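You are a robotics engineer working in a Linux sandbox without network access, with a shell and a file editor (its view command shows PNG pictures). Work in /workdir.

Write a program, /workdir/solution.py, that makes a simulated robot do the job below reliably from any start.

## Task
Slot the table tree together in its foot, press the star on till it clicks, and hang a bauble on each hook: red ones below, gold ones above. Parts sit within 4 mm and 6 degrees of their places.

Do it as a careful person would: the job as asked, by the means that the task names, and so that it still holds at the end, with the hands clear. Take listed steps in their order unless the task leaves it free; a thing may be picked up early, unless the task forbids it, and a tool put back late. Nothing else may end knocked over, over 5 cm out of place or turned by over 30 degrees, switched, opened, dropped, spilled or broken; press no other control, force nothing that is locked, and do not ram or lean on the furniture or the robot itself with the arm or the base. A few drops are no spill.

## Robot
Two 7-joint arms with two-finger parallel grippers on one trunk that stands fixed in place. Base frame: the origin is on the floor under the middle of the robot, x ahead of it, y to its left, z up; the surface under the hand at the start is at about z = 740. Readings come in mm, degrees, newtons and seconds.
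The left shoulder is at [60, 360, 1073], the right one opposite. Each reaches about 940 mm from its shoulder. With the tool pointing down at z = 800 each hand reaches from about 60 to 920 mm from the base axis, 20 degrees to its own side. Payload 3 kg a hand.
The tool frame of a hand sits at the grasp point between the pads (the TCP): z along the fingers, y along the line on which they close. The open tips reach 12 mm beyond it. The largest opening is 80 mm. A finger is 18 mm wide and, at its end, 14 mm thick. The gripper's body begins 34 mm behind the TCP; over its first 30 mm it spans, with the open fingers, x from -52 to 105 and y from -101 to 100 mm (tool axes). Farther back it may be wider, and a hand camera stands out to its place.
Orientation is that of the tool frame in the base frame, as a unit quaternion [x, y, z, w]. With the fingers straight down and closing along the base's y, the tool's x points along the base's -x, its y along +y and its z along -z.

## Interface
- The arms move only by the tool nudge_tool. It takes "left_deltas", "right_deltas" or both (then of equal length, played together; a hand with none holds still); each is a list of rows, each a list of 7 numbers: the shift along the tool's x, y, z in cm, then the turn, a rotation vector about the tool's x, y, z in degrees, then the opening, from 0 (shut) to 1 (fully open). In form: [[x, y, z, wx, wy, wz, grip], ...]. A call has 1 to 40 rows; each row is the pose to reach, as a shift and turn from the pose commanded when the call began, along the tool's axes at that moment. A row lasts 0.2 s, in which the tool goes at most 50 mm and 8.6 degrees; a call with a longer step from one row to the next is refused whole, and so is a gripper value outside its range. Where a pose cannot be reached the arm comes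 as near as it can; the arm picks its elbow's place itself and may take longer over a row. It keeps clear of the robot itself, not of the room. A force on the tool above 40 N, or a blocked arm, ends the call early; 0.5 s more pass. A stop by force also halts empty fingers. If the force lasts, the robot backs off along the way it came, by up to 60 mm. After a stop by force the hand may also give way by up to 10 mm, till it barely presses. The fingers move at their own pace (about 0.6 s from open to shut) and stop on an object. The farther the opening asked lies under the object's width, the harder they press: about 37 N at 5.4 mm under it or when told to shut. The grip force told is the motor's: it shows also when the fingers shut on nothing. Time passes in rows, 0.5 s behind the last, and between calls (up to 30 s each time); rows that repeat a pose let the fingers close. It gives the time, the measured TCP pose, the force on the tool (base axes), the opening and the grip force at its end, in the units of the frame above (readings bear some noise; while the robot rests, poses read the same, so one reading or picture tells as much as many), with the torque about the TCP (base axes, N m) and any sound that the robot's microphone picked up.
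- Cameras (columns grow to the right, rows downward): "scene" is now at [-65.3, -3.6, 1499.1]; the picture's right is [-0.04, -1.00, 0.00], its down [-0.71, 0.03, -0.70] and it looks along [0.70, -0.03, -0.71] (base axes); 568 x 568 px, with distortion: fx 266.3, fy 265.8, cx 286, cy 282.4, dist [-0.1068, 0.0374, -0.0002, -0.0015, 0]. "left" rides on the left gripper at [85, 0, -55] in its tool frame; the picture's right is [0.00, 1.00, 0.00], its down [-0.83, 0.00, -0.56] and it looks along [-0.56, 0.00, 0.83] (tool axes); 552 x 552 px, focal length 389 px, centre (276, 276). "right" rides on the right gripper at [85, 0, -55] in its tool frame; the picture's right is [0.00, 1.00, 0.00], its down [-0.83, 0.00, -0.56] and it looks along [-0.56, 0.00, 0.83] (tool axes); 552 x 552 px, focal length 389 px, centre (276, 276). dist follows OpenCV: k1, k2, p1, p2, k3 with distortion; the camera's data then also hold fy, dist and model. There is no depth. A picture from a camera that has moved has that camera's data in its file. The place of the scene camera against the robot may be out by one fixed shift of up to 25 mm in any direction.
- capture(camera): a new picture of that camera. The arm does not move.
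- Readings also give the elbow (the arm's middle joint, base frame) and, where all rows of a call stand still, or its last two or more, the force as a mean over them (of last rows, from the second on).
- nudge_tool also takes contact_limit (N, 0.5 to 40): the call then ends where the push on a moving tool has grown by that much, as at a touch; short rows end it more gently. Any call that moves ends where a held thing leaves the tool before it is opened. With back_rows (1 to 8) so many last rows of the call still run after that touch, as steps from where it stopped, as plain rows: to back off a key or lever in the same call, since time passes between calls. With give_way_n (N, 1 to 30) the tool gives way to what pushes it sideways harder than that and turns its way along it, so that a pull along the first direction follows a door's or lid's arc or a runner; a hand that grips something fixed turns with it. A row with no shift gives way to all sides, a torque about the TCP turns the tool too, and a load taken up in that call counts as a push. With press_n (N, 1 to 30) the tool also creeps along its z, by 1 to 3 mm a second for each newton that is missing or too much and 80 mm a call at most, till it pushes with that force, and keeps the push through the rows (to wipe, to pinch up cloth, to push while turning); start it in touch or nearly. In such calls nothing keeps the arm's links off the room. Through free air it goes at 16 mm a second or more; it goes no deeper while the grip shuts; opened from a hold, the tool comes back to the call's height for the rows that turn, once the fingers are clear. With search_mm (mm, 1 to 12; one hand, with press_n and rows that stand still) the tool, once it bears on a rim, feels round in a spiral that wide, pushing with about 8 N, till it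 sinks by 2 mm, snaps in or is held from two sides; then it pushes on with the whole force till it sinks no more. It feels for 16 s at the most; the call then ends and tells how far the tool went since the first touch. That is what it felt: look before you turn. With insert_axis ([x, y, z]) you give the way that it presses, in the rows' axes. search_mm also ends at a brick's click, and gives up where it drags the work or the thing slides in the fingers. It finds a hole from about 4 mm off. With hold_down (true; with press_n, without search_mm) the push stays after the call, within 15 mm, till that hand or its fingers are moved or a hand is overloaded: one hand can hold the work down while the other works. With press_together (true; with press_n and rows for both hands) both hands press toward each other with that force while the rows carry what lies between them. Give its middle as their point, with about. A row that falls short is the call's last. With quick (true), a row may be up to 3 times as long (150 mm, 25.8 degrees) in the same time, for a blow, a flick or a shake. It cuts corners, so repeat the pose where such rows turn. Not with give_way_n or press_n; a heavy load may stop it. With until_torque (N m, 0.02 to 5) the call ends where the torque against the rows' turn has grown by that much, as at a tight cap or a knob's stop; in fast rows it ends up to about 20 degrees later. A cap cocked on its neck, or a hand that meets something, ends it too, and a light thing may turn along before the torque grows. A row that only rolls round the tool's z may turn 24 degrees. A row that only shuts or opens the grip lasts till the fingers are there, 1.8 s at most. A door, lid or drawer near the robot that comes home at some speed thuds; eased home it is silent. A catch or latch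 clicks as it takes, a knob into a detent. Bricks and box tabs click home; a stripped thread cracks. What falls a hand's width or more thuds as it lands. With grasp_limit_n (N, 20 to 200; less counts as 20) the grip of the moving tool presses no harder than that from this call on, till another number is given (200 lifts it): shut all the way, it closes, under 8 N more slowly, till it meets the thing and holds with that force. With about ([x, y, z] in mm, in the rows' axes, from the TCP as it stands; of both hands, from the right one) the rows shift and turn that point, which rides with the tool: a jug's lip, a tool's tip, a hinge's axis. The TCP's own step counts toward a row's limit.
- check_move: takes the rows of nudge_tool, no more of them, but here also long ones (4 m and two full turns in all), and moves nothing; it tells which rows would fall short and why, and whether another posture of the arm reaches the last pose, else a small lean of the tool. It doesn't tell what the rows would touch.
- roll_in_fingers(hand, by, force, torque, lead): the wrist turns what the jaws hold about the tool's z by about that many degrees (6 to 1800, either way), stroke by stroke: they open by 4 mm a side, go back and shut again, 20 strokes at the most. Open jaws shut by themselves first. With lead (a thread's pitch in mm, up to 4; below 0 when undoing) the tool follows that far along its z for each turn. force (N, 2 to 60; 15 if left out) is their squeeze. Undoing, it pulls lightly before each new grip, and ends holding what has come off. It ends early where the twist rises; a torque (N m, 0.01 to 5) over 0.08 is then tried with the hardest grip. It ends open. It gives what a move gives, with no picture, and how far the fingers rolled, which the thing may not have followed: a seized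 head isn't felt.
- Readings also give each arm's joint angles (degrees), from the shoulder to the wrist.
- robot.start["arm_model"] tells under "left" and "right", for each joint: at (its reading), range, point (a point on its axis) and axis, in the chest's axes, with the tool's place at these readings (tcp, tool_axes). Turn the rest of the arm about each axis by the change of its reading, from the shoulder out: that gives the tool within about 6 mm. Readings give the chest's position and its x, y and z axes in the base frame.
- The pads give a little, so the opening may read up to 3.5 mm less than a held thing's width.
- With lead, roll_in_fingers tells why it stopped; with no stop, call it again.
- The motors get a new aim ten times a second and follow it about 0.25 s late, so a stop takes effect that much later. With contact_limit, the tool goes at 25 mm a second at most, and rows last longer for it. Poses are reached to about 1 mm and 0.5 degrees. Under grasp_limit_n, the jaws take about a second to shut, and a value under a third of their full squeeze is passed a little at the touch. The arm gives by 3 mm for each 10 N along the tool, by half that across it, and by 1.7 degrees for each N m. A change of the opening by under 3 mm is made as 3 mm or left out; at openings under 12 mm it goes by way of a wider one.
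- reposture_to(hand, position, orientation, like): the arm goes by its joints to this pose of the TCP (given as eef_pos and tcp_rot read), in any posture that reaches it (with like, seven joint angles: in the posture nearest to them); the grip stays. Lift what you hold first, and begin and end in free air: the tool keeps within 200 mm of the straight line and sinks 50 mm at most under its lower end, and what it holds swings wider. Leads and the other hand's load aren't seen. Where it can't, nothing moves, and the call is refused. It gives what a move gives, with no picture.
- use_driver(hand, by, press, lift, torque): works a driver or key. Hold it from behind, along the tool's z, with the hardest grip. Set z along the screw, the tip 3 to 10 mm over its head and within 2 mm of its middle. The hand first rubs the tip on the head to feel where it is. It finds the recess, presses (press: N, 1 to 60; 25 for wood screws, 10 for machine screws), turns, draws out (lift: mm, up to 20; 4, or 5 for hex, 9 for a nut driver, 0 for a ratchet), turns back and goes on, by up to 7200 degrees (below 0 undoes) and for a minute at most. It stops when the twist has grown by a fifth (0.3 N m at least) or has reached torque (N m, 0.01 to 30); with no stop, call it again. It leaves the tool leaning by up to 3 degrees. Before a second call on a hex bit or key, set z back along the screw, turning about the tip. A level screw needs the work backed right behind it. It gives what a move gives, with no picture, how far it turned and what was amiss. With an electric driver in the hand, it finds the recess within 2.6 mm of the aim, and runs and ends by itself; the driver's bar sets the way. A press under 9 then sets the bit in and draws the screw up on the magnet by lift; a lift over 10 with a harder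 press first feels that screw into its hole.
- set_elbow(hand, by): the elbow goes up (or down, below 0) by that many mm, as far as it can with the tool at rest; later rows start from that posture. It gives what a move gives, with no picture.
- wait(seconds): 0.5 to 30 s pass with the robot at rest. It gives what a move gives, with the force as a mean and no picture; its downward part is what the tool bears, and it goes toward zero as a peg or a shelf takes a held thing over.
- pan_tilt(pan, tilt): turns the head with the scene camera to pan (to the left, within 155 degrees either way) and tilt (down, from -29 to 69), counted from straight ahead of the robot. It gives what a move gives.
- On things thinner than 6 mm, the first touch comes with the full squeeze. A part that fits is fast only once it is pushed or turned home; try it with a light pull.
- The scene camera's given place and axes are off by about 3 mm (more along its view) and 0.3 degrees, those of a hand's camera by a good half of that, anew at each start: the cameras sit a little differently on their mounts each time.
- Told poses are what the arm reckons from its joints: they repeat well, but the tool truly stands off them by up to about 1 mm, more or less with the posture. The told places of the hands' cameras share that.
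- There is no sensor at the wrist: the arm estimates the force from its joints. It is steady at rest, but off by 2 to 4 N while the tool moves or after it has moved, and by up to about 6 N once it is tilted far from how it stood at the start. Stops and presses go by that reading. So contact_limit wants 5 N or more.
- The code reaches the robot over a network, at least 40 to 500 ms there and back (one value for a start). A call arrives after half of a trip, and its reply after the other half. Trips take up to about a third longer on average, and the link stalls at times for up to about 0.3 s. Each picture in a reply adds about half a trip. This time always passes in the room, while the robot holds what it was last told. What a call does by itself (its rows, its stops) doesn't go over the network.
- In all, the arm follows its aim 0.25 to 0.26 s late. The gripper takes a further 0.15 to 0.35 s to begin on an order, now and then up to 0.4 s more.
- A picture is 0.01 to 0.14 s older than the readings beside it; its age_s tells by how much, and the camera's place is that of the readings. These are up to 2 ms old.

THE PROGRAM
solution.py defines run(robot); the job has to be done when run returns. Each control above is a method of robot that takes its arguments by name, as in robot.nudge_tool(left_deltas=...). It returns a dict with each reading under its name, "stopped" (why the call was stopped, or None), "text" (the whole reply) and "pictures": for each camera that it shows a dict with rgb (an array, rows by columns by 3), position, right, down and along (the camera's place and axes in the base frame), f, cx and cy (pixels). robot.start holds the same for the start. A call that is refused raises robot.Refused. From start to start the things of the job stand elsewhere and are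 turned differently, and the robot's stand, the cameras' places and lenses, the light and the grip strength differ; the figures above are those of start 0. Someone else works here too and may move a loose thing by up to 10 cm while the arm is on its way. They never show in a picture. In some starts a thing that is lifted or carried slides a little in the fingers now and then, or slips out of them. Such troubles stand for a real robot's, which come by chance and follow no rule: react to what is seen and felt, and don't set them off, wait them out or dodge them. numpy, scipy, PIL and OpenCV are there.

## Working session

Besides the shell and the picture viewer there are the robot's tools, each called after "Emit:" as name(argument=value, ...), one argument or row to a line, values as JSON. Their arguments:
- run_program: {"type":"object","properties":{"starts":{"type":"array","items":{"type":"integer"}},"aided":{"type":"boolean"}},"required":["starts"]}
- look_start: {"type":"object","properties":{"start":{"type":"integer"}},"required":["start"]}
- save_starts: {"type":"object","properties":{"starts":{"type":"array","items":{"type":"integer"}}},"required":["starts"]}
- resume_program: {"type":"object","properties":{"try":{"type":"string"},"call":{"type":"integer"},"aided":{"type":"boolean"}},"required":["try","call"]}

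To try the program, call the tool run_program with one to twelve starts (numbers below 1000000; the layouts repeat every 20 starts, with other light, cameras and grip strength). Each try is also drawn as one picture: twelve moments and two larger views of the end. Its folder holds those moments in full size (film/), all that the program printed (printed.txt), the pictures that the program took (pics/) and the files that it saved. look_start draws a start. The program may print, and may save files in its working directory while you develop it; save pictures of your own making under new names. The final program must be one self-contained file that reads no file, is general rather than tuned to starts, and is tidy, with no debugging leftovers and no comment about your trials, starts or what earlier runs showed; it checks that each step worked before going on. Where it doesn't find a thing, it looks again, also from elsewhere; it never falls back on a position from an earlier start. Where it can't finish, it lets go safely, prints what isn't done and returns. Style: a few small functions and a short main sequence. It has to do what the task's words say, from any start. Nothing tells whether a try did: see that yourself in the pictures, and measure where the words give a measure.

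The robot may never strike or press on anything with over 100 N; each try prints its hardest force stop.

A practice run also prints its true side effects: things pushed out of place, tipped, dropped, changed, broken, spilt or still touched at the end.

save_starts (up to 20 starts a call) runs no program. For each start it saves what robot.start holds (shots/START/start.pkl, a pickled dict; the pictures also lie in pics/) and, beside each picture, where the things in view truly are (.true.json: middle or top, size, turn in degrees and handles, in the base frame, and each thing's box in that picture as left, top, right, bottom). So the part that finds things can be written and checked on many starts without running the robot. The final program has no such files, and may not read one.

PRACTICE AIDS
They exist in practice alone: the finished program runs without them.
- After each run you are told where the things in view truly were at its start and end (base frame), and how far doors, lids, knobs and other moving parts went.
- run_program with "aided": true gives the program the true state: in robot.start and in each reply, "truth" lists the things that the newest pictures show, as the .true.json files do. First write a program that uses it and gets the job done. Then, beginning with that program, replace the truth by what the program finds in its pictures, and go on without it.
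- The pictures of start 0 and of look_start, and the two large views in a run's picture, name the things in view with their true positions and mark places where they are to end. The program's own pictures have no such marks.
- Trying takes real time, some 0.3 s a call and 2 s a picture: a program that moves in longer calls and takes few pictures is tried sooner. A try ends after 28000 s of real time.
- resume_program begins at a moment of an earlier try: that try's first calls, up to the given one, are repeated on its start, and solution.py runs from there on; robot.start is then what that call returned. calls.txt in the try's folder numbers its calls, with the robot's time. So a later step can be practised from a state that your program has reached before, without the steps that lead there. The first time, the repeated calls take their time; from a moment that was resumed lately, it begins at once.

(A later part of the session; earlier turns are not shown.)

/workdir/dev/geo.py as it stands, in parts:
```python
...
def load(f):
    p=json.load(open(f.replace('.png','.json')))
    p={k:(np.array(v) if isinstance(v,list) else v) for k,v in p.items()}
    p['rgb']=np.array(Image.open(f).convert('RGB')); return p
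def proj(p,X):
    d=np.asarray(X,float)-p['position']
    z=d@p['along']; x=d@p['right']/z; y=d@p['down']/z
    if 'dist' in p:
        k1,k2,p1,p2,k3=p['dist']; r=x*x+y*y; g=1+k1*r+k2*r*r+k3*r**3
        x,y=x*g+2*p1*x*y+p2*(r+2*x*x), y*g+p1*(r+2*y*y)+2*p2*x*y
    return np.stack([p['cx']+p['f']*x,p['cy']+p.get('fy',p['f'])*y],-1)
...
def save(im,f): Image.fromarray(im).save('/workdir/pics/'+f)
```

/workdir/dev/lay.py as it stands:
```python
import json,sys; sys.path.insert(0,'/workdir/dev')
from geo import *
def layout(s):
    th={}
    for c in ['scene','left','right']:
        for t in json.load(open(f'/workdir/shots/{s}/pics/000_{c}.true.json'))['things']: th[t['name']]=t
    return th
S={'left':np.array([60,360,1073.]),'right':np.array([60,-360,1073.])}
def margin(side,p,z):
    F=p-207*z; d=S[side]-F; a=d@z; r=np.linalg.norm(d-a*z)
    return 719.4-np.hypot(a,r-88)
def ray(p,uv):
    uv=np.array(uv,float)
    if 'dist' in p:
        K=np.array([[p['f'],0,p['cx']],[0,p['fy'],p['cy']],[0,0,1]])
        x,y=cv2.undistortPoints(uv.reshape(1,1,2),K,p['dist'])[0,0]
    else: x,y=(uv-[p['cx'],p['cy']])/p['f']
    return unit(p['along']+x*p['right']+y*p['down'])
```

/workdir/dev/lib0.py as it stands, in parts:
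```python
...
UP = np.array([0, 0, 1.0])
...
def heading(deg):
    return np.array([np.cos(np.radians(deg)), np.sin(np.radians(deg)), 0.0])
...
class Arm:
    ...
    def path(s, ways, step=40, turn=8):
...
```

View /workdir/pics/r.png

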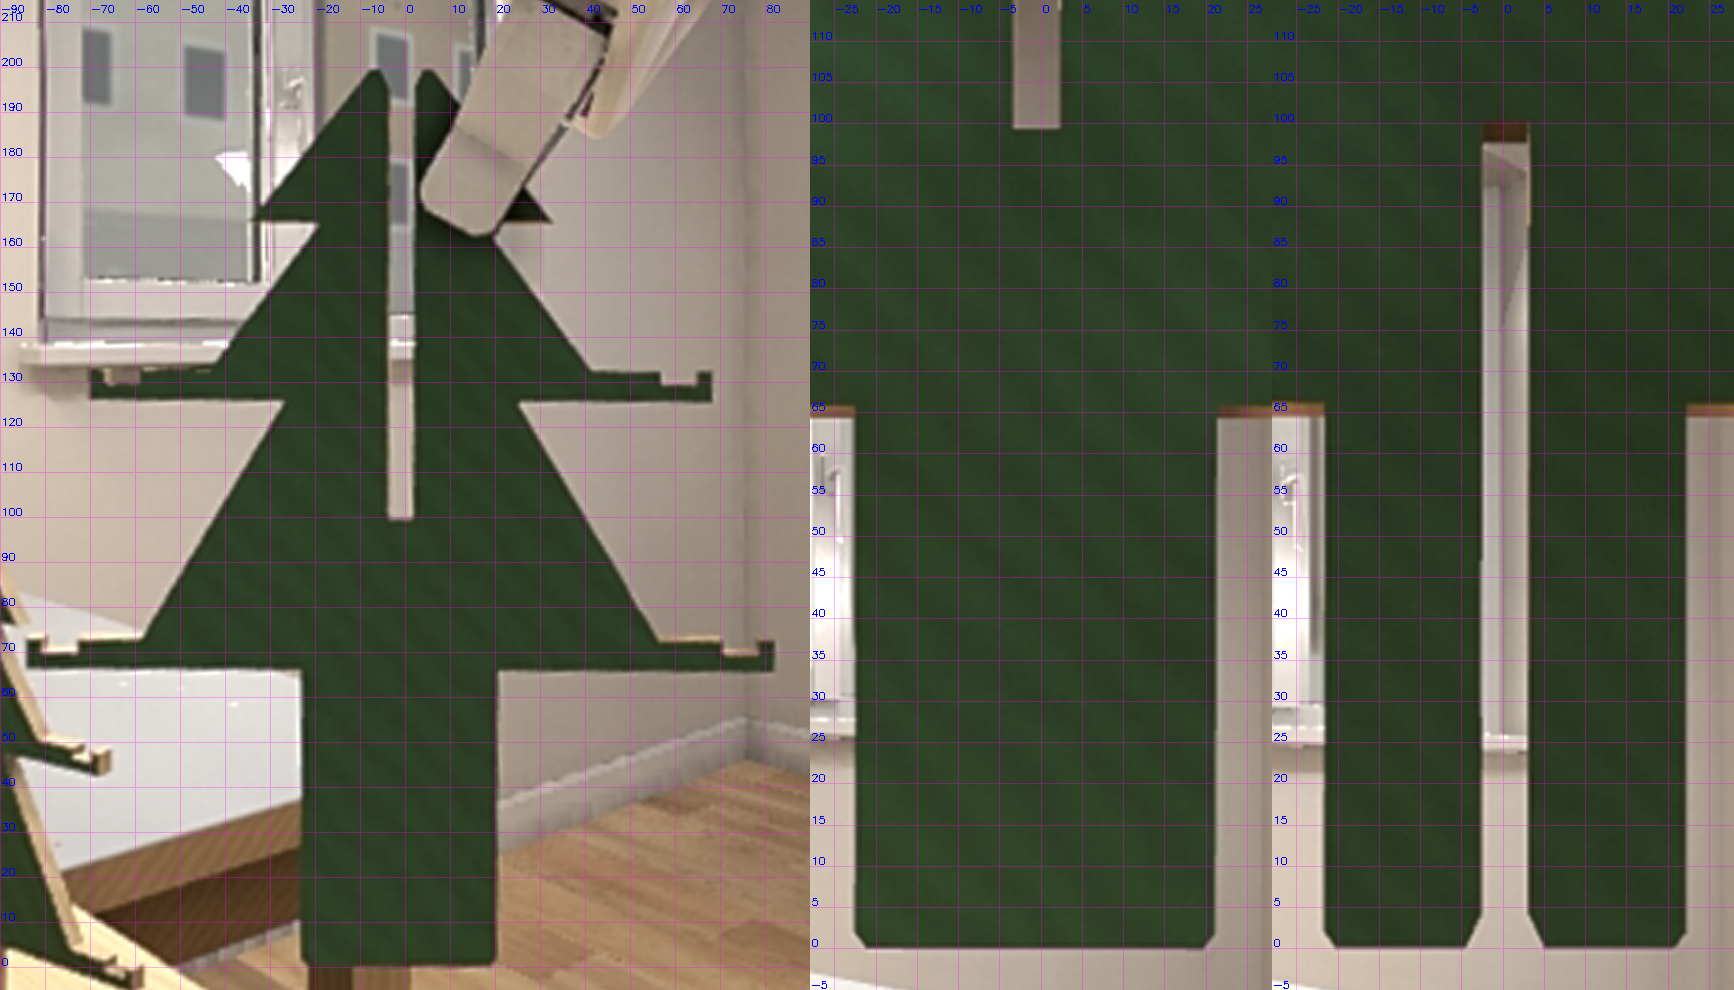

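```bash
cd /workdir; cat > dev/col.py <<'E'
import sys; sys.path.insert(0,'/workdir/dev')
from lay import *
def col(p,X):
    uv=proj(p,np.atleast_2d(X)); ok=(uv>3).all(1)&(uv<p['rgb'].shape[0]-3).all(1)
    if ok.sum()<1: return None
    uv=uv[ok].astype(int); return np.median(p['rgb'][uv[:,1],uv[:,0]].astype(float),0)
def f(c):
    if c is None: return ' '*17
    return f'{np.log((c[0]+4)/(c[1]+4)):5.2f} {np.log((c[1]+4)/(c[2]+4)):5.2f} {c[0]:3.0f} |'
print('   table            board            gold             red              star             foot             green')
g=np.random.default_rng(0)
for s in range(20):
    th=layout(s); p=load(f'/workdir/shots/{s}/pics/000_right.png'); l=load(f'/workdir/shots/{s}/pics/000_left.png')
    b=th['bauble board']; u=heading(b['yaw']); v=heading(b['yaw']+90); c=np.array(b['centre'][:2]+[762.])
    J=g.normal(size=(60,3))
    board=col(p,c+np.outer(g.uniform(-85,85,60),u)+np.outer(g.uniform(25,85,60),v))
    gold=col(p,np.vstack([c+60*u+4*UP+J*4,c-60*u+4*UP+J*4])); red=col(p,c+4*UP+J*4)
    star=col(p,np.array(th['tree star']['centre'])+4*UP+J*3)
    ft=np.array(th['tree foot']['centre'])
    foot=col(p,ft+11*UP+J*[20,20,0]); table=col(p,(c+ft)/2+[110,-110,-16]+J*[10,10,0])
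    gr=col(l,np.array(th['four-hook tree half']['centre'])+np.outer(J[:,0]*12,heading(th['four-hook tree half']['yaw']))+np.outer(J[:,1]*15,UP))
    print(f'{s:2d}',*map(f,(table,board,gold,red,star,foot,gr)))
ims=[]
for s in (0,4,6,9,10,12,16,17):
    p=load(f'/workdir/shots/{s}/pics/000_right.png'); x=np.log(cv2.GaussianBlur(p['rgb'].astype(np.float32),(0,0),0.7)+8)
    y=(x[...,1]-x[...,2])-0.6*(x[...,0]-x[...,1])
    ims.append(np.clip(y*255/1.2,0,255).astype(np.uint8)[:340,150:])
save(np.vstack([np.hstack(ims[:4]),np.hstack(ims[4:])]),'r.png')
E
python3 dev/col.py
```

```text
   table            board            gold             red              star             foot             green
 0  0.10  0.29 147 |  0.27  0.41 114 |  0.28  0.72 121 |  0.99  0.10  98 |  0.42  1.14 106 | -0.00  0.07 162 | -0.44  0.44  36 |
 1  0.02  0.20 170 |  0.13  0.28 135 |  0.12  0.68 108 |  1.01  0.00  89 |  0.29  0.81 107 | -0.10 -0.01 195 | -0.47  0.41  39 |
 2  0.18  0.31 240 |  0.30  0.43 192 |  0.24  0.73 206 |  1.10  0.13 161 |  0.51  1.21 165 |  0.07  0.09 252 | -0.41  0.44  40 |
 3  0.17  0.28 178 |  0.27  0.32 140 |  0.28  0.74 123 |  1.09  0.21  80 |  0.43  1.27  98 |  0.07  0.04 216 | -0.43  0.55  60 |
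 4  0.13  0.22 189 |  0.27  0.39 150 |  0.23  0.73 149 |  1.18  0.05 120 |  0.30  1.01 118 |  0.04  0.05 174 | -0.32  0.50  44 |
 5  0.13  0.32 176 |  0.26  0.41 141 |  0.22  0.79 134 |  1.08  0.13 102 |  0.27  0.85 119 |  0.02  0.08 185 | -0.31  0.48  42 |
 6  0.16  0.23 216 |  0.30  0.41 188 |  0.25  0.64 166 |  1.00  0.11 138 |  0.48  1.09 155 |  0.04  0.07 254 | -0.33  0.46  52 |
 7  0.12  0.28 211 |  0.26  0.42 162 |  0.25  0.77 151 |  1.12  0.09 115 |  0.52  1.50 132 |  0.02  0.08 239 | -0.42  0.50  42 |
 8  0.15  0.27 173 |  0.25  0.34 144 |  0.22  0.73 131 |  1.15  0.04 105 |  0.24  0.40 136 |  0.03  0.08 174 | -0.43  0.45  39 |
 9  0.18  0.32 197 |  0.30  0.44 156 |  0.28  0.80 148 |  1.16  0.18 114 |  0.29  0.93 166 |  0.06  0.11 186 | -0.46  0.50  40 |
10  0.14  0.28 192 |  0.23  0.38 151 |  0.23  0.75 133 |  0.91  0.32 106 |  0.35  1.07 104 |  0.02  0.07 217 | -0.39  0.44  49 |
11  0.10  0.22 216 |  0.24  0.36 160 |  0.21  0.73 144 |  1.10  0.14 113 |  0.38  1.17 118 |  0.02  0.05 228 | -0.41  0.43  36 |
12  0.22  0.33 166 |  0.32  0.41 122 |  0.32  0.77 103 |  1.05  0.14  82 |  0.32  0.85 126 |  0.07  0.10 198 | -0.34  0.55  38 |
13  0.18  0.32 144 |  0.30  0.39 116 |  0.30  0.74 110 |  1.09  0.10  88 |  0.53  1.17 100 |  0.06  0.08 166 | -0.43  0.39  42 |
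14  0.13  0.23 186 |  0.26  0.35 132 |  0.26  0.70 112 |  1.02  0.06  85 |  0.44  0.89 109 |  0.04  0.04 211 | -0.44  0.46  36 |
15  0.12  0.21 214 |  0.25  0.33 162 |  0.27  0.77 130 |  1.07  0.15 104 |  0.46  0.97 109 |  0.03  0.05 224 | -0.37  0.50  38 |
16  0.13  0.27 153 |  0.30  0.41 116 |  0.26  0.76 120 |  1.19  0.13  92 |  0.38  0.91 104 |  0.04  0.06 163 |  0.05  0.08  39 |
17  0.12  0.21 198 |  0.30  0.39 152 |  0.30  0.69 148 |  0.93  0.20 112 |  0.33  0.93 149 |  0.02  0.01 221 | -0.41  0.39  50 |
18  0.13  0.30 178 |  0.25  0.41 146 |  0.22  0.72 142 |  1.11  0.01 117 |  0.43  1.09 124 |  0.01  0.07 199 | -0.42  0.45  38 |
19  0.12  0.22 201 |  0.26  0.37 148 |  0.23  0.68 142 |  0.95  0.12 117 |  0.46  1.22 125 |  0.02  0.05 210 | -0.48  0.40  43 |
```

View /workdir/pics/r.png

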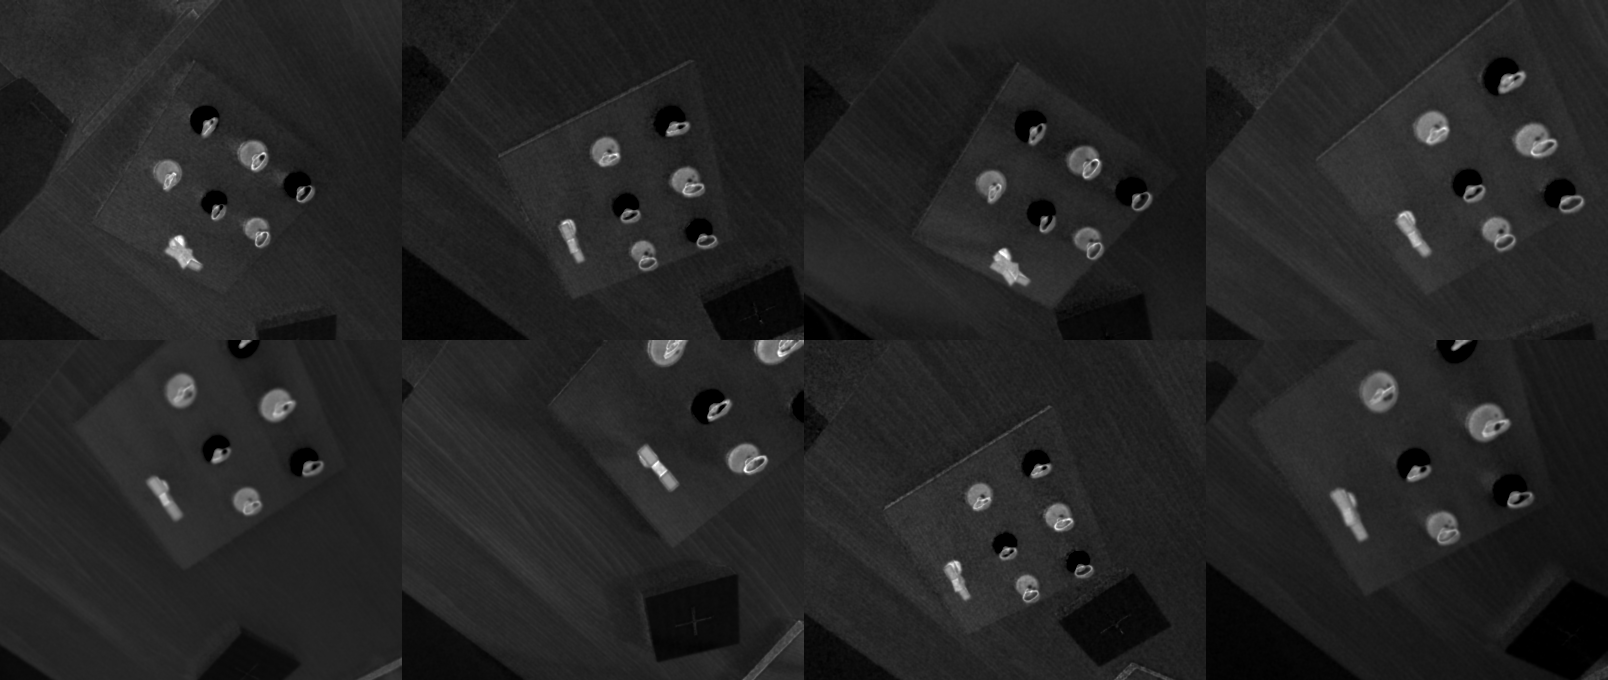

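```bash
cd /workdir; mkdir -p src; cat > src/a_geometry.py <<'E'
"""Slots the table tree together, presses its star on and hangs its six baubles.

Lengths are in mm and angles in degrees. A pose is a 4 x 4 matrix in the base frame.
"""
import itertools

import cv2
import numpy as np
from scipy.spatial.transform import Rotation

# ---------------------------------------------------------------- geometry

X, Y, Z = np.eye(3)


def unit(v):
    return v / np.linalg.norm(v, axis=-1, keepdims=True)


def heading(angle):
    return np.array([np.cos(np.radians(angle)), np.sin(np.radians(angle)), 0.0])


def bearing(v):
    return np.degrees(np.arctan2(v[1], v[0]))


def wrap(angle, period=360):
    return (angle + period / 2) % period - period / 2


def pose(place=(0, 0, 0), turn=(0, 0, 0)):
    """The pose with this place and this rotation vector."""
    T = np.eye(4)
    T[:3, :3] = Rotation.from_rotvec(np.radians(turn)).as_matrix()
    T[:3, 3] = place
    return T


def upright(place, yaw):
    return pose(place, yaw * Z)


def place_of(T):
    return T[:3, 3]


def yaw_of(T):
    return bearing(T[:3, 0])


def turn_of(T):
    return np.degrees(Rotation.from_matrix(T[:3, :3]).as_rotvec())


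def tilt_of(T):
    return np.degrees(np.arccos(np.clip(T[2, 2], -1, 1)))


def inverse(T):
    return np.linalg.inv(T)


def carry(T, points):
    return points @ T[:3, :3].T + T[:3, 3]


def shifted(T, by):
    return pose(by) @ T


def apart(A, B):
    """Distance and angle between two poses."""
    D = inverse(A) @ B
    return np.linalg.norm(place_of(D)), np.linalg.norm(turn_of(D))


def between(start, ways, step, turn):
    """Poses from start through ways, at most step mm and turn degrees apart."""
    out = []
    for goal in ways:
        far, angle = apart(start, goal)
        D = inverse(start) @ goal
        n = int(max(1, np.ceil(far / step), np.ceil(angle / turn)))
        out += [start @ pose(place_of(D) * k / n, turn_of(D) * k / n) for k in range(1, n + 1)]
        start = goal
    return out


def tool(place, yaw, lean):
    """Tool pose that faces yaw with the camera behind, the fingers swung forward from straight down by lean."""
    return upright(place, yaw) @ pose(turn=(180 - lean) * Y)


# ---------------------------------------------------------------- the parts

class Sheet:
    """An outline in the x-z plane with a thickness along y, told from its surroundings by a colour."""

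    def __init__(self, loops, thickness, colour, spacing, face_only=False):
        self.loops = [np.insert(np.array(loop, float), 1, 0, axis=1) for loop in loops]
        self.half, self.colour, self.face_only = thickness / 2, colour, face_only
        points, along = [], []
        for loop in self.loops:
            for a, b in zip(loop, np.roll(loop, -1, axis=0)):
                n = max(1, int(np.linalg.norm(b - a) / spacing))
                points += [a + (b - a) * (k + 0.5) / n for k in range(n)]
                along += [unit(b - a)] * n
        self.points, self.along = np.array(points), np.array(along)
        self.outward = np.cross(Y, self.along)

    def edges(self, eye):
        """Points of the outline as seen from eye, with its direction and the way out of the colour."""
        side = np.full(len(self.points), np.sign(eye[1]))
        if not self.face_only:
            side[np.sum((eye - self.points) * self.outward, axis=1) > 0] *= -1
        points = self.points + np.outer(side * self.half, Y)
        facing = np.abs(unit(eye - points)[:, 1]) > (0.12 if self.face_only else 0)
        return points[facing], self.along[facing], self.outward[facing]


class Ball:
    def __init__(self, centre, radius, colour):
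        self.centre, self.radius, self.colour = np.array(centre, float), radius, colour

    def edges(self, eye):
        sight = eye - self.centre
        sine = self.radius / np.linalg.norm(sight)
        a = unit(np.cross(sight, [0.31, 0.17, 0.93]))
        b = np.cross(unit(sight), a)
        angles = np.linspace(0, 2 * np.pi, 48, endpoint=False)[:, None]
        outward = a * np.cos(angles) + b * np.sin(angles)
        points = self.centre + self.radius * (sine * unit(sight) + np.sqrt(1 - sine ** 2) * outward)
        return points, np.cross(unit(sight), outward), outward


def mirrored(right, left):
    return right + [(-x, z) for x, z in reversed(left)]


def circle(radius, n):
    return [tuple(radius * heading(360 * k / n)[:2]) for k in range(n)]


def hook(tip, z):
    return [(tip, z), (tip, z + 7), (tip - 3, z + 7), (tip - 3, z + 4), (tip - 11, z + 4), (tip - 11, z + 7)]


# A half's frame lies under the middle of its trunk, with x toward its hooks.
TRUNK, CROWN = [(20.5, 0), (22, 2), (22, 66)], [(18, 166), (34, 166), (7, 200)]
HOOKED = TRUNK + hook(83.5, 66) + [(57.8, 73), (26, 126)] + hook(69.5, 126) + [(42.75, 133)] + CROWN
PLAIN = TRUNK + [(62, 66), (26, 126), (48, 126)] + CROWN
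TOP_SLOT, LOW_SLOT = [(4.8, 200), (2.8, 196), (2.8, 100)], [(2.8, 100), (2.8, 4), (4.8, 0)]
PEG = [(2.5, 200), (2.5, 211), (1.5, 212)]
FOUR = Sheet([mirrored(HOOKED + TOP_SLOT, HOOKED + TOP_SLOT)], 5, 'green', 3, True)
TWO = Sheet([mirrored(LOW_SLOT + HOOKED + PEG, LOW_SLOT + PLAIN + PEG)], 5, 'green', 3, True)
NOTCH = {'red': np.array([76.5, 0, 70]), 'gold': np.array([62.5, 0, 130])}
TREE_TOP = 200

# The rack's frame lies under its middle, level with the floor of its slots.
RACK_HALF, RACK_DEPTH = np.array([105, 85]), 12
IN_RACK = {FOUR: pose((16, 40, 0)), TWO: pose((-16, -40, 0))}

# The foot's frame lies in the middle of its cross, level with the floor of its slots.
FOOT_HALF, FOOT_DEPTH = 50, 17
CROSS = [(2.75, -22.5), (2.75, -2.75), (22.5, -2.75), (22.5, 2.75), (2.75, 2.75), (2.75, 22.5)]
FOOT_TOP = Sheet([mirrored([(50, -50), (50, 50)], [(50, -50), (50, 50)]), mirrored(CROSS, CROSS)[::-1]],
                 0, 'white', 2.5, True)

# The star's frame lies under its socket; a bauble's lies in the middle of its ring, with y along the ring's axis.
STAR_POINTS = [tuple((10.8 if k % 2 == 0 else 24) * heading(36 * k - 90)[:2] + (0, 34)) for k in range(10)]
STAR = Sheet([STAR_POINTS], 8, 'gold', 2)
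RING = Sheet([circle(10, 32), circle(7.5, 24)[::-1]], 3, 'gold', 3)
RING_HOLE, BALL_DROP, BALL_RADIUS = 7.5, 23.3, 13
BALLS = {colour: Ball((0, 0, -BALL_DROP), BALL_RADIUS, colour) for colour in NOTCH}

# A model is a list of shapes, each with its pose in the thing's frame.
FOOT_MODEL = [(FOOT_TOP, pose((0, 0, FOOT_DEPTH), 90 * X))]
TABLE_Z = 740
SLOT_Z, BALL_Z, STAR_Z = TABLE_Z + 4, TABLE_Z + 26, TABLE_Z + 16


def model(*shapes):
    return [(shape, pose()) for shape in shapes]


E
cat > src/b_vision.py <<'E'
# ---------------------------------------------------------------- vision

CONTRAST = {'green': 0.10, 'white': 0.10, 'gold': 0.08, 'red': 0.15}


class View:
    """A picture, its camera and a map for each colour of the parts."""

    def __init__(self, picture, mount=None):
        axes = Rotation.from_matrix(np.transpose([picture[k] for k in ('right', 'down', 'along')]))
        self.told = pose(picture['position'], np.degrees(axes.as_rotvec()))
        self.pose = self.told if mount is None else self.told @ mount
        self.focal = np.array([picture['f'], picture.get('fy', picture['f'])])
        self.centre = np.array([picture['cx'], picture['cy']]) - 0.5
        self.dist = np.array(picture.get('dist', np.zeros(5)), float)
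        rgb = cv2.GaussianBlur(np.asarray(picture['rgb'], np.float32), (0, 0), 0.6)
        r, g, b = cv2.split(np.log(rgb + 8))
        self.maps = {'green': -rgb[..., 0] / 128, 'white': rgb[..., 2] / 128,
                     'red': r - g, 'gold': g - b - 0.6 * (r - g)}
        self.masks = {'green': (r - g < -0.13) & (g - b > 0.13),
                      'white': (np.abs(r - b) < 0.3) & (rgb[..., 2] > 60),
                      'red': r - g > 0.62, 'gold': (self.maps['gold'] > 0.39) & (r - g > -0.05)}
        self.blind = np.zeros(rgb.shape[:2], np.uint8)

    def project(self, points, camera=None):
        camera = self.pose if camera is None else camera
        p = (points - place_of(camera)) @ camera[:3, :3]
        x, y = np.moveaxis(p[..., :2] / np.maximum(p[..., 2:], 5), -1, 0)
        if self.dist.any():
            k1, k2, p1, p2, k3 = self.dist
            s = np.minimum(x * x + y * y, 3)
            g = 1 + s * (k1 + s * (k2 + s * k3))
            x, y = x * g + 2 * p1 * x * y + p2 * (s + 2 * x * x), y * g + p1 * (s + 2 * y * y) + 2 * p2 * x * y
        return np.stack([x, y], axis=-1) * self.focal + self.centre

    def at_height(self, pixel, z):
        """The point at height z that shows at this pixel."""
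        xy = (np.array(pixel, float) - self.centre) / self.focal
        xy = cv2.undistortPoints(xy.reshape(1, 1, 2), np.eye(3), self.dist).ravel()
        ray = self.pose[:3, :3] @ np.append(xy, 1)
        return place_of(self.pose) + ray * (z - self.pose[2, 3]) / min(ray[2], -1e-3)

    def scale(self, point):
        """Pixels per mm at this point."""
        return self.focal[0] / max((point - place_of(self.pose)) @ self.pose[:3, 2], 20)

    def silhouette(self, sheet, T):
        mask = np.zeros_like(self.blind)
        front, back = (self.project(carry(T, sheet.loops[0] + side * sheet.half * Y)) for side in (1, -1))
        walls = np.stack([front, back, np.roll(back, 1, axis=0), np.roll(front, 1, axis=0)], axis=1)
        for polygon in [front, back, *walls]:
            cv2.fillPoly(mask, [np.int32(polygon.round())], 1)
        return mask

    def hide(self, points):
        """Marks the convex hull of these points as covered."""
        cv2.fillPoly(self.blind, [cv2.convexHull(np.int32(self.project(points)))], 1)


def sample(image, pixels, border=0.0):
    pixels = np.float32(pixels)
    grid = pixels.reshape(len(pixels), -1, 2)
    values = cv2.remap(np.float32(image), grid[..., 0], grid[..., 1], cv2.INTER_LINEAR, borderValue=border)
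    return values.reshape(pixels.shape[:-1])


def in_sight(view, points, covers):
    """Which points lie in the picture, free of the fingers, of the table and of the covering sheets."""
    pixels = view.project(points)
    free = sample(view.blind, pixels, 1.0) == 0
    free &= np.all((pixels > 3) & (pixels < np.array(view.blind.shape[::-1]) - 4), axis=1)
    for sheet, T in covers:
        eye, y = carry(inverse(T), place_of(view.pose))[1], carry(inverse(T), points)[:, 1]
        behind = (y * eye < 0) | (np.abs(y) < 8) | (abs(eye) < 8)
        free &= ~(behind & (sample(cv2.dilate(view.silhouette(sheet, T), np.ones((7, 7))), pixels) > 0))
    return free


def trace(view, shapes, T, reach, covers, floor):
    """Looks for the model's edges within reach (mm) of where pose T puts them.

    Gives the model's points, the edge normals in the picture, and how far along these the edge lies (or NaN).
    """
    found = [(np.zeros((0, 3)), np.zeros((0, 2)), np.zeros(0))]
    for shape, local in shapes:
        S = T @ local
        points, along, outward = shape.edges(carry(inverse(S), place_of(view.pose)))
        if not len(points):
            continue
        keep = in_sight(view, carry(S, points), covers) & (carry(S, points)[:, 2] > floor)
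        if not keep.any():
            continue
        points, along, outward = points[keep], along[keep], outward[keep]
        pixels = view.project(carry(S, points))
        tangent = unit(view.project(carry(S, points + 0.1 * along)) - pixels + 1e-9)
        normal = tangent[:, ::-1] * (1, -1)
        normal *= np.sign(np.sum((view.project(carry(S, points + 0.1 * outward)) - pixels) * normal, 1))[:, None]
        span = np.ceil(max(reach * view.scale(place_of(S)), 2))
        steps = np.arange(-span - 2.5, span + 3, 0.5)
        line = pixels[:, None] + steps[:, None] * normal[:, None]
        values = sum(sample(view.maps[shape.colour], line + k * tangent[:, None], np.nan) for k in (-1, 0, 1)) / 3
        drop = np.nan_to_num(values[:, :-4] - values[:, 4:])
        inside = sample(view.masks[shape.colour], line)
        inside = np.maximum(inside[:, :-6], inside[:, 2:-4]) > 0.4
        steps, peak = steps[3:-3], drop[:, 1:-1]
        good = (peak >= drop[:, :-2]) & (peak > drop[:, 2:]) & (peak > CONTRAST[shape.colour]) & inside
        rows, best = np.arange(len(peak)), np.argmax(good * peak / (1 + (steps / span) ** 2), axis=1)
        a, b, c = (drop[rows, best + k] for k in range(3))
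        offset = steps[best] + 0.25 * (a - c) / np.minimum(a - 2 * b + c, -1e-9)
        found.append((carry(local, points), normal,
                      np.where(good[rows, best], np.sum(pixels * normal, axis=1) + offset, np.nan)))
    return [np.concatenate(column) for column in zip(*found)]


def fit(views, shapes, guess, spread, reach, covers=(), floor=TABLE_Z, mount_spread=(0,) * 6):
    """Refines a pose on the edges in the views. Spreads tell how far each of its six parts may be off.

    Gives the pose, the share of the edges in sight that agree with it, and the mount of the views' camera.
    """
    spread, x = np.array([*spread, *mount_spread], float), np.zeros(12)
    free = np.flatnonzero(spread)
    cameras = [view.pose for view in views]

    def poses(x):
        v = x * spread
        return guess @ pose(v[:3], v[3:6]), pose(v[6:9], v[9:])

    def misses(x):
        T, mount = poses(x)
        return np.concatenate([np.sum(view.project(carry(T, points), camera @ mount) * normal, axis=1) - edge
                               for view, camera, (points, normal, edge) in zip(views, cameras, traces)])

    for share in (1, 0.7, 0.4, 0.2, 0.1):
        traces = [trace(view, shapes, poses(x)[0], reach * share, covers, floor) for view in views]
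        softness = max(0.5, 0.3 * reach * share * views[0].scale(place_of(guess)))
        for _ in range(4):
            miss = misses(x)
            seen = np.isfinite(miss)
            slope = np.array([(misses(x + 1e-3 * np.eye(12)[k]) - miss)[seen] * 1e3 for k in free])
            weighted = slope / (1 + (miss[seen] / softness) ** 2) ** 2
            x[free] -= np.linalg.solve(weighted @ slope.T + np.eye(len(free)), weighted @ miss[seen] + x[free])
        for view, camera in zip(views, cameras):
            view.pose = camera @ poses(x)[1]
    miss = misses(x)
    return poses(x)[0], np.sum(np.abs(miss) < 1.2) / max(len(miss), 25), inverse(views[0].told) @ views[0].pose


def blobs(view, colour, z):
    """Patches of a colour near the robot: their place if they lie at height z, and their area in square mm."""
    _, _, stats, centres = cv2.connectedComponentsWithStats(np.uint8(view.masks[colour]) & (1 - view.blind))
    found = [(view.at_height(centre, z), area) for centre, area in zip(centres[1:], stats[1:, 4]) if area >= 5]
    return [(p, area / view.scale(p) ** 2) for p, area in found if 200 < p[0] and np.hypot(*p[:2]) < 1150]


def spot_foot(view):
    """Rough pose of the foot, a white square with a dark cross, and how well it matches."""
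    cell, top = 2.5, SLOT_Z + FOOT_DEPTH
    grid = np.stack(np.meshgrid(np.arange(250, 1100, cell), np.arange(-550, 550, cell), top), axis=-1)[:, :, 0]
    pixels = view.project(grid)
    seen = sample(1 - view.blind, pixels) > 0.99
    light = sample(view.maps['white'], pixels) * seen
    white = sample(view.masks['white'], pixels) * seen
    plan = np.stack(np.meshgrid(*[np.arange(-32, 33) * cell] * 2, 0), axis=-1)[:, :, 0]
    best = (0, None)
    for yaw in range(0, 90, 5):
        far, near = (f(np.abs(carry(upright((0, 0, 0), -yaw), plan)[..., :2]), axis=-1) for f in (np.max, np.min))
        square = cv2.GaussianBlur(np.float32(far < FOOT_HALF), (0, 0), 1)
        cross = cv2.GaussianBlur(np.float32((far < 22.5) & (near < 2.75)), (0, 0), 1)[20:-20, 20:-20]
        score = cv2.matchTemplate(light, -cross, cv2.TM_CCOEFF_NORMED)[20:-20, 20:-20].clip(0)
        score *= cv2.matchTemplate(light + 0.5 * white, square, cv2.TM_CCOEFF_NORMED).clip(0)
        row, column = np.unravel_index(np.argmax(score), score.shape)
        if score[row, column] > best[0]:
            best = (score[row, column], upright(grid[row + 32, column + 32] - FOOT_DEPTH * Z, yaw))
    return best[1], best[0]


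def spot_halves(views, halves):
    """Rough pose of the rack from the green of the halves that stand in it, and how well it matches."""
    greens = [np.uint8(view.masks['green']) & (1 - view.blind) for view in views]

    def overlap(x, y, yaw):
        score = 0
        for view, green in zip(views, greens):
            drawn = np.zeros_like(green)
            for half in halves:
                cv2.fillPoly(drawn, [np.int32(view.project(
                    carry(upright((x, y, SLOT_Z), yaw) @ IN_RACK[half], half.loops[0])).round())], 1)
            left, top, width, height = cv2.boundingRect(drawn)
            box = np.s_[max(top - 25, 0):top + height + 25, max(left - 25, 0):left + width + 25]
            drawn, green = drawn[box] & (1 - view.blind[box]), green[box]
            score += np.count_nonzero(drawn & green) / (np.count_nonzero(drawn | green) + 30)
        return score / len(views)

    def climb(start, steps):
        score, at = overlap(*start), np.array(start)
        for step in steps:
            while True:
                tried = [(overlap(*(at + move)), tuple(at + move)) for move in step * np.vstack([np.eye(3), -np.eye(3)])]
                if max(tried)[0] <= score:
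                    break
                score, at = max(tried)[0], np.array(max(tried)[1])
        return score, tuple(at)

    patches = sorted(blobs(views[0], 'green', SLOT_Z + 105), key=lambda blob: -blob[1])[:2]
    if not patches:
        return None, 0
    middle = np.average([p for p, _ in patches], axis=0, weights=[area for _, area in patches])
    seeds = [(p[0] + dx, p[1] + dy, yaw) for p in (middle, patches[0][0]) for yaw in range(0, 360, 20)
             for dx, dy in ((0, 0), (35, 0), (-35, 0), (0, 35), (0, -35))]
    seeds = sorted(seeds, key=lambda seed: -overlap(*seed))[:10]
    score, (x, y, yaw) = max(climb(at, (4, 2)) for _, at in sorted(climb(seed, (16, 8)) for seed in seeds)[-4:])
    return upright((x, y, SLOT_Z), yaw), score


E
cat > dev/t1.py <<'E'
import sys,time; sys.path.insert(0,'/workdir/dev')
from lay import layout, load, save
exec(open('/workdir/src/a_geometry.py').read()+open('/workdir/src/b_vision.py').read())
np.set_printoptions(precision=2, suppress=True, linewidth=170)
for s in range(20):
    th=layout(s); out=f'{s:2d}'
    ft=th['tree foot']; f4=th['four-hook tree half']
    rack=upright(f4['centre'][:2]+[744],f4['yaw'])@inverse(IN_RACK[FOUR])
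    V={c:View(load(f'/workdir/shots/{s}/pics/000_{c}.png')) for c in ('scene','left','right')}
    t=time.time()
    for c in ('scene','right'):
        T,q=spot_foot(V[c]); out+=f' | {c[0]} {q:.2f} {(place_of(T)-ft["centre"])[:2].round()} {wrap(yaw_of(T)-ft["yaw"],90):.0f}'
    T,q,_=fit([V['right']],FOOT_MODEL,T,(8,8,0,0,0,5),8); out+=f' fit {q:.2f} {(place_of(T)-ft["centre"])[:2].round(1)} {wrap(yaw_of(T)-ft["yaw"],90):.1f}'
    for c in ('scene','left'):
        T,q=spot_halves([V[c]],(FOUR,TWO)); 
        if T is not None: out+=f' | {c[0]} {q:.2f} {(place_of(T)-place_of(rack))[:2].round()} {wrap(yaw_of(T)-f4["yaw"]):.0f}'
    T,q,_=fit([V['left']],model(TWO),T@IN_RACK[TWO],(8,8,0,2,0,5),8,floor=758); out+=f' fit {q:.2f} {(place_of(T)-place_of(rack@IN_RACK[TWO]))[:2].round(1)} {wrap(yaw_of(T)-f4["yaw"]):.1f}'
    print(out,f'{time.time()-t:.1f}s')
E
python3 dev/t1.py
```

```text
 0 | s 0.88 [-10.   7.] -1 | r 0.72 [-2. -3.] -1 fit 1.00 [-1.4 -2. ] 0.0 | s 0.58 [-13.   8.] -13 | l 0.81 [-2.  3.] -3 fit 0.55 [-1.7 -0.4] -1.0 0.4s
 1 | s 0.88 [-12.  -3.] -2 | r 0.26 [-192. -143.] -32 fit 0.00 [-192. -143.] -32.0 | s 0.52 [-38.  -4.] 171 | l 0.72 [19. -4.] -7 fit 0.75 [ 2.3 -1.7] -0.2 0.4s
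 2 | s 0.85 [ 4. -2.] 1 | r 0.79 [ 2. -2.] 1 fit 1.00 [ 0.2 -1.5] 0.4 | s 0.26 [-25.  -8.] 169 | l 0.84 [1. 1.] -1 fit 0.58 [ 1.7 -0.9] 0.2 0.4s
 3 | s 0.84 [-12.  -6.] 0 | r 0.70 [ 1. -1.] 0 fit 1.00 [-0.  -1.6] -0.2 | s 0.51 [-18. -14.] -12 | l 0.82 [-3.  3.] 0 fit 0.71 [-1.2  2.3] -1.1 0.4s
 4 | s 0.85 [-27.  -3.] 1 | r 0.76 [-2. -0.] 1 fit 1.00 [-2.5 -0.1] -0.2 | l 0.67 [4. 2.] -3 fit 0.00 [6.6 1.7] -3.0 0.3s
 5 | s 0.90 [-5.  7.] -2 | r 0.78 [2. 2.] -2 fit 1.00 [1.2 2.6] -0.3 | l 0.63 [-0.  3.] -4 fit 0.35 [-1.8  1.3] 0.1 0.3s
 6 | s 0.81 [1. 4.] 0 | r 0.80 [ 1. -4.] 0 fit 1.00 [ 0.7 -3.9] 0.0 | l 0.79 [1. 4.] -1 fit 0.46 [-1.4  2.6] 0.2 0.3s
 7 | s 0.87 [0. 5.] -1 | r 0.82 [3. 0.] -1 fit 1.00 [ 2.5 -0.1] -0.1 | s 0.52 [-16.   1.] 162 | l 0.80 [5. 1.] -4 fit 0.47 [ 5.2 -1.2] -0.8 0.4s
 8 | s 0.90 [-6. 10.] -1 | r 0.75 [ 2. -2.] -1 fit 0.97 [ 2.9 -2.3] 0.1 | s 0.57 [-11.   8.] 166 | l 0.78 [-5.  4.] -2 fit 0.61 [-6.7 -0.5] -0.6 0.4s
 9 | s 0.85 [-10.  -6.] 2 | r 0.74 [2. 4.] -3 fit 0.86 [1.8 3.6] 0.3 | s 0.43 [-1. -6.] -13 | l 0.87 [1. 3.] -1 fit 0.78 [2.5 0.7] -0.0 0.4s
10 | s 0.91 [-13.   5.] 0 | r 0.85 [-0.  0.] 0 fit 1.00 [-0.5  1.3] -0.3 | s 0.52 [-1.  6.] -12 | l 0.79 [1. 2.] -4 fit 0.50 [ 1.4 -1. ] -1.4 0.4s
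11 | s 0.71 [2. 2.] -2 | r 0.66 [2. 2.] -2 fit 1.00 [2.4 1.9] 0.2 | s 0.60 [ 2. -0.] 3 | l 0.78 [-2. -2.] 3 fit 0.65 [ 3.  -2.7] 0.1 0.4s
12 | s 0.85 [2. 8.] 2 | r 0.79 [4. 3.] 2 fit 1.00 [3.4 3.1] -0.1 | s 0.42 [1. 7.] 171 | l 0.86 [-2.  2.] 1 fit 0.72 [-1.   0.9] -0.1 0.4s
13 | s 0.88 [-16.  12.] 3 | r 0.78 [ 1. -4.] -2 fit 1.00 [ 0.8 -3.1] -0.0 | l 0.86 [3. 2.] -3 fit 0.57 [ 1.5 -0.1] -1.0 0.3s
14 | s 0.76 [-6.  3.] 2 | r 0.17 [ 34. -40.] -3 fit 0.28 [ 33.3 -36.7] 0.5 | s 0.47 [27. -9.] -114 | l 0.86 [ 8. -2.] 2 fit 0.78 [ 5.2 -1.4] -0.1 0.4s
15 | s 0.86 [-34.  -5.] -2 | r 0.29 [-231. -162.] 43 fit 0.00 [-231.  -162.5] 43.0 | s 0.20 [-53.  -6.] 129 | l 0.81 [-4.  2.] -1 fit 0.52 [-3.8 -0.2] -1.4 0.4s
16 | s 0.88 [-8.  8.] 2 | r 0.76 [2. 3.] 2 fit 1.00 [2.7 1.9] -0.2 | s 0.50 [-7. 10.] -15 | l 0.51 [19.  7.] 19 fit 0.26 [ 7.8 -1.3] 11.4 0.4s
17 | s 0.69 [-6.  0.] 1 | r 0.48 [1. 0.] 1 fit 1.00 [-0.5  2.4] 0.6 | s 0.59 [-12.  -3.] 165 | l 0.82 [-3.  3.] -1 fit 0.67 [-3.3  0.1] -0.4 0.4s
18 | s 0.86 [-12. -10.] 1 | r 0.63 [3. 0.] 1 fit 0.81 [2.3 0.2] 0.5 | s 0.46 [-17. -10.] 167 | l 0.86 [1. 0.] 1 fit 0.72 [ 2.4 -1. ] 0.0 0.4s
19 | s 0.87 [-16.   6.] -1 | r 0.76 [-1. -2.] -1 fit 1.00 [-1.9 -1.3] -0.4 | s 0.51 [-17.   3.] -11 | l 0.79 [-7.  5.] -1 fit 0.82 [-5.8  2. ] -0.3 0.4s
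```

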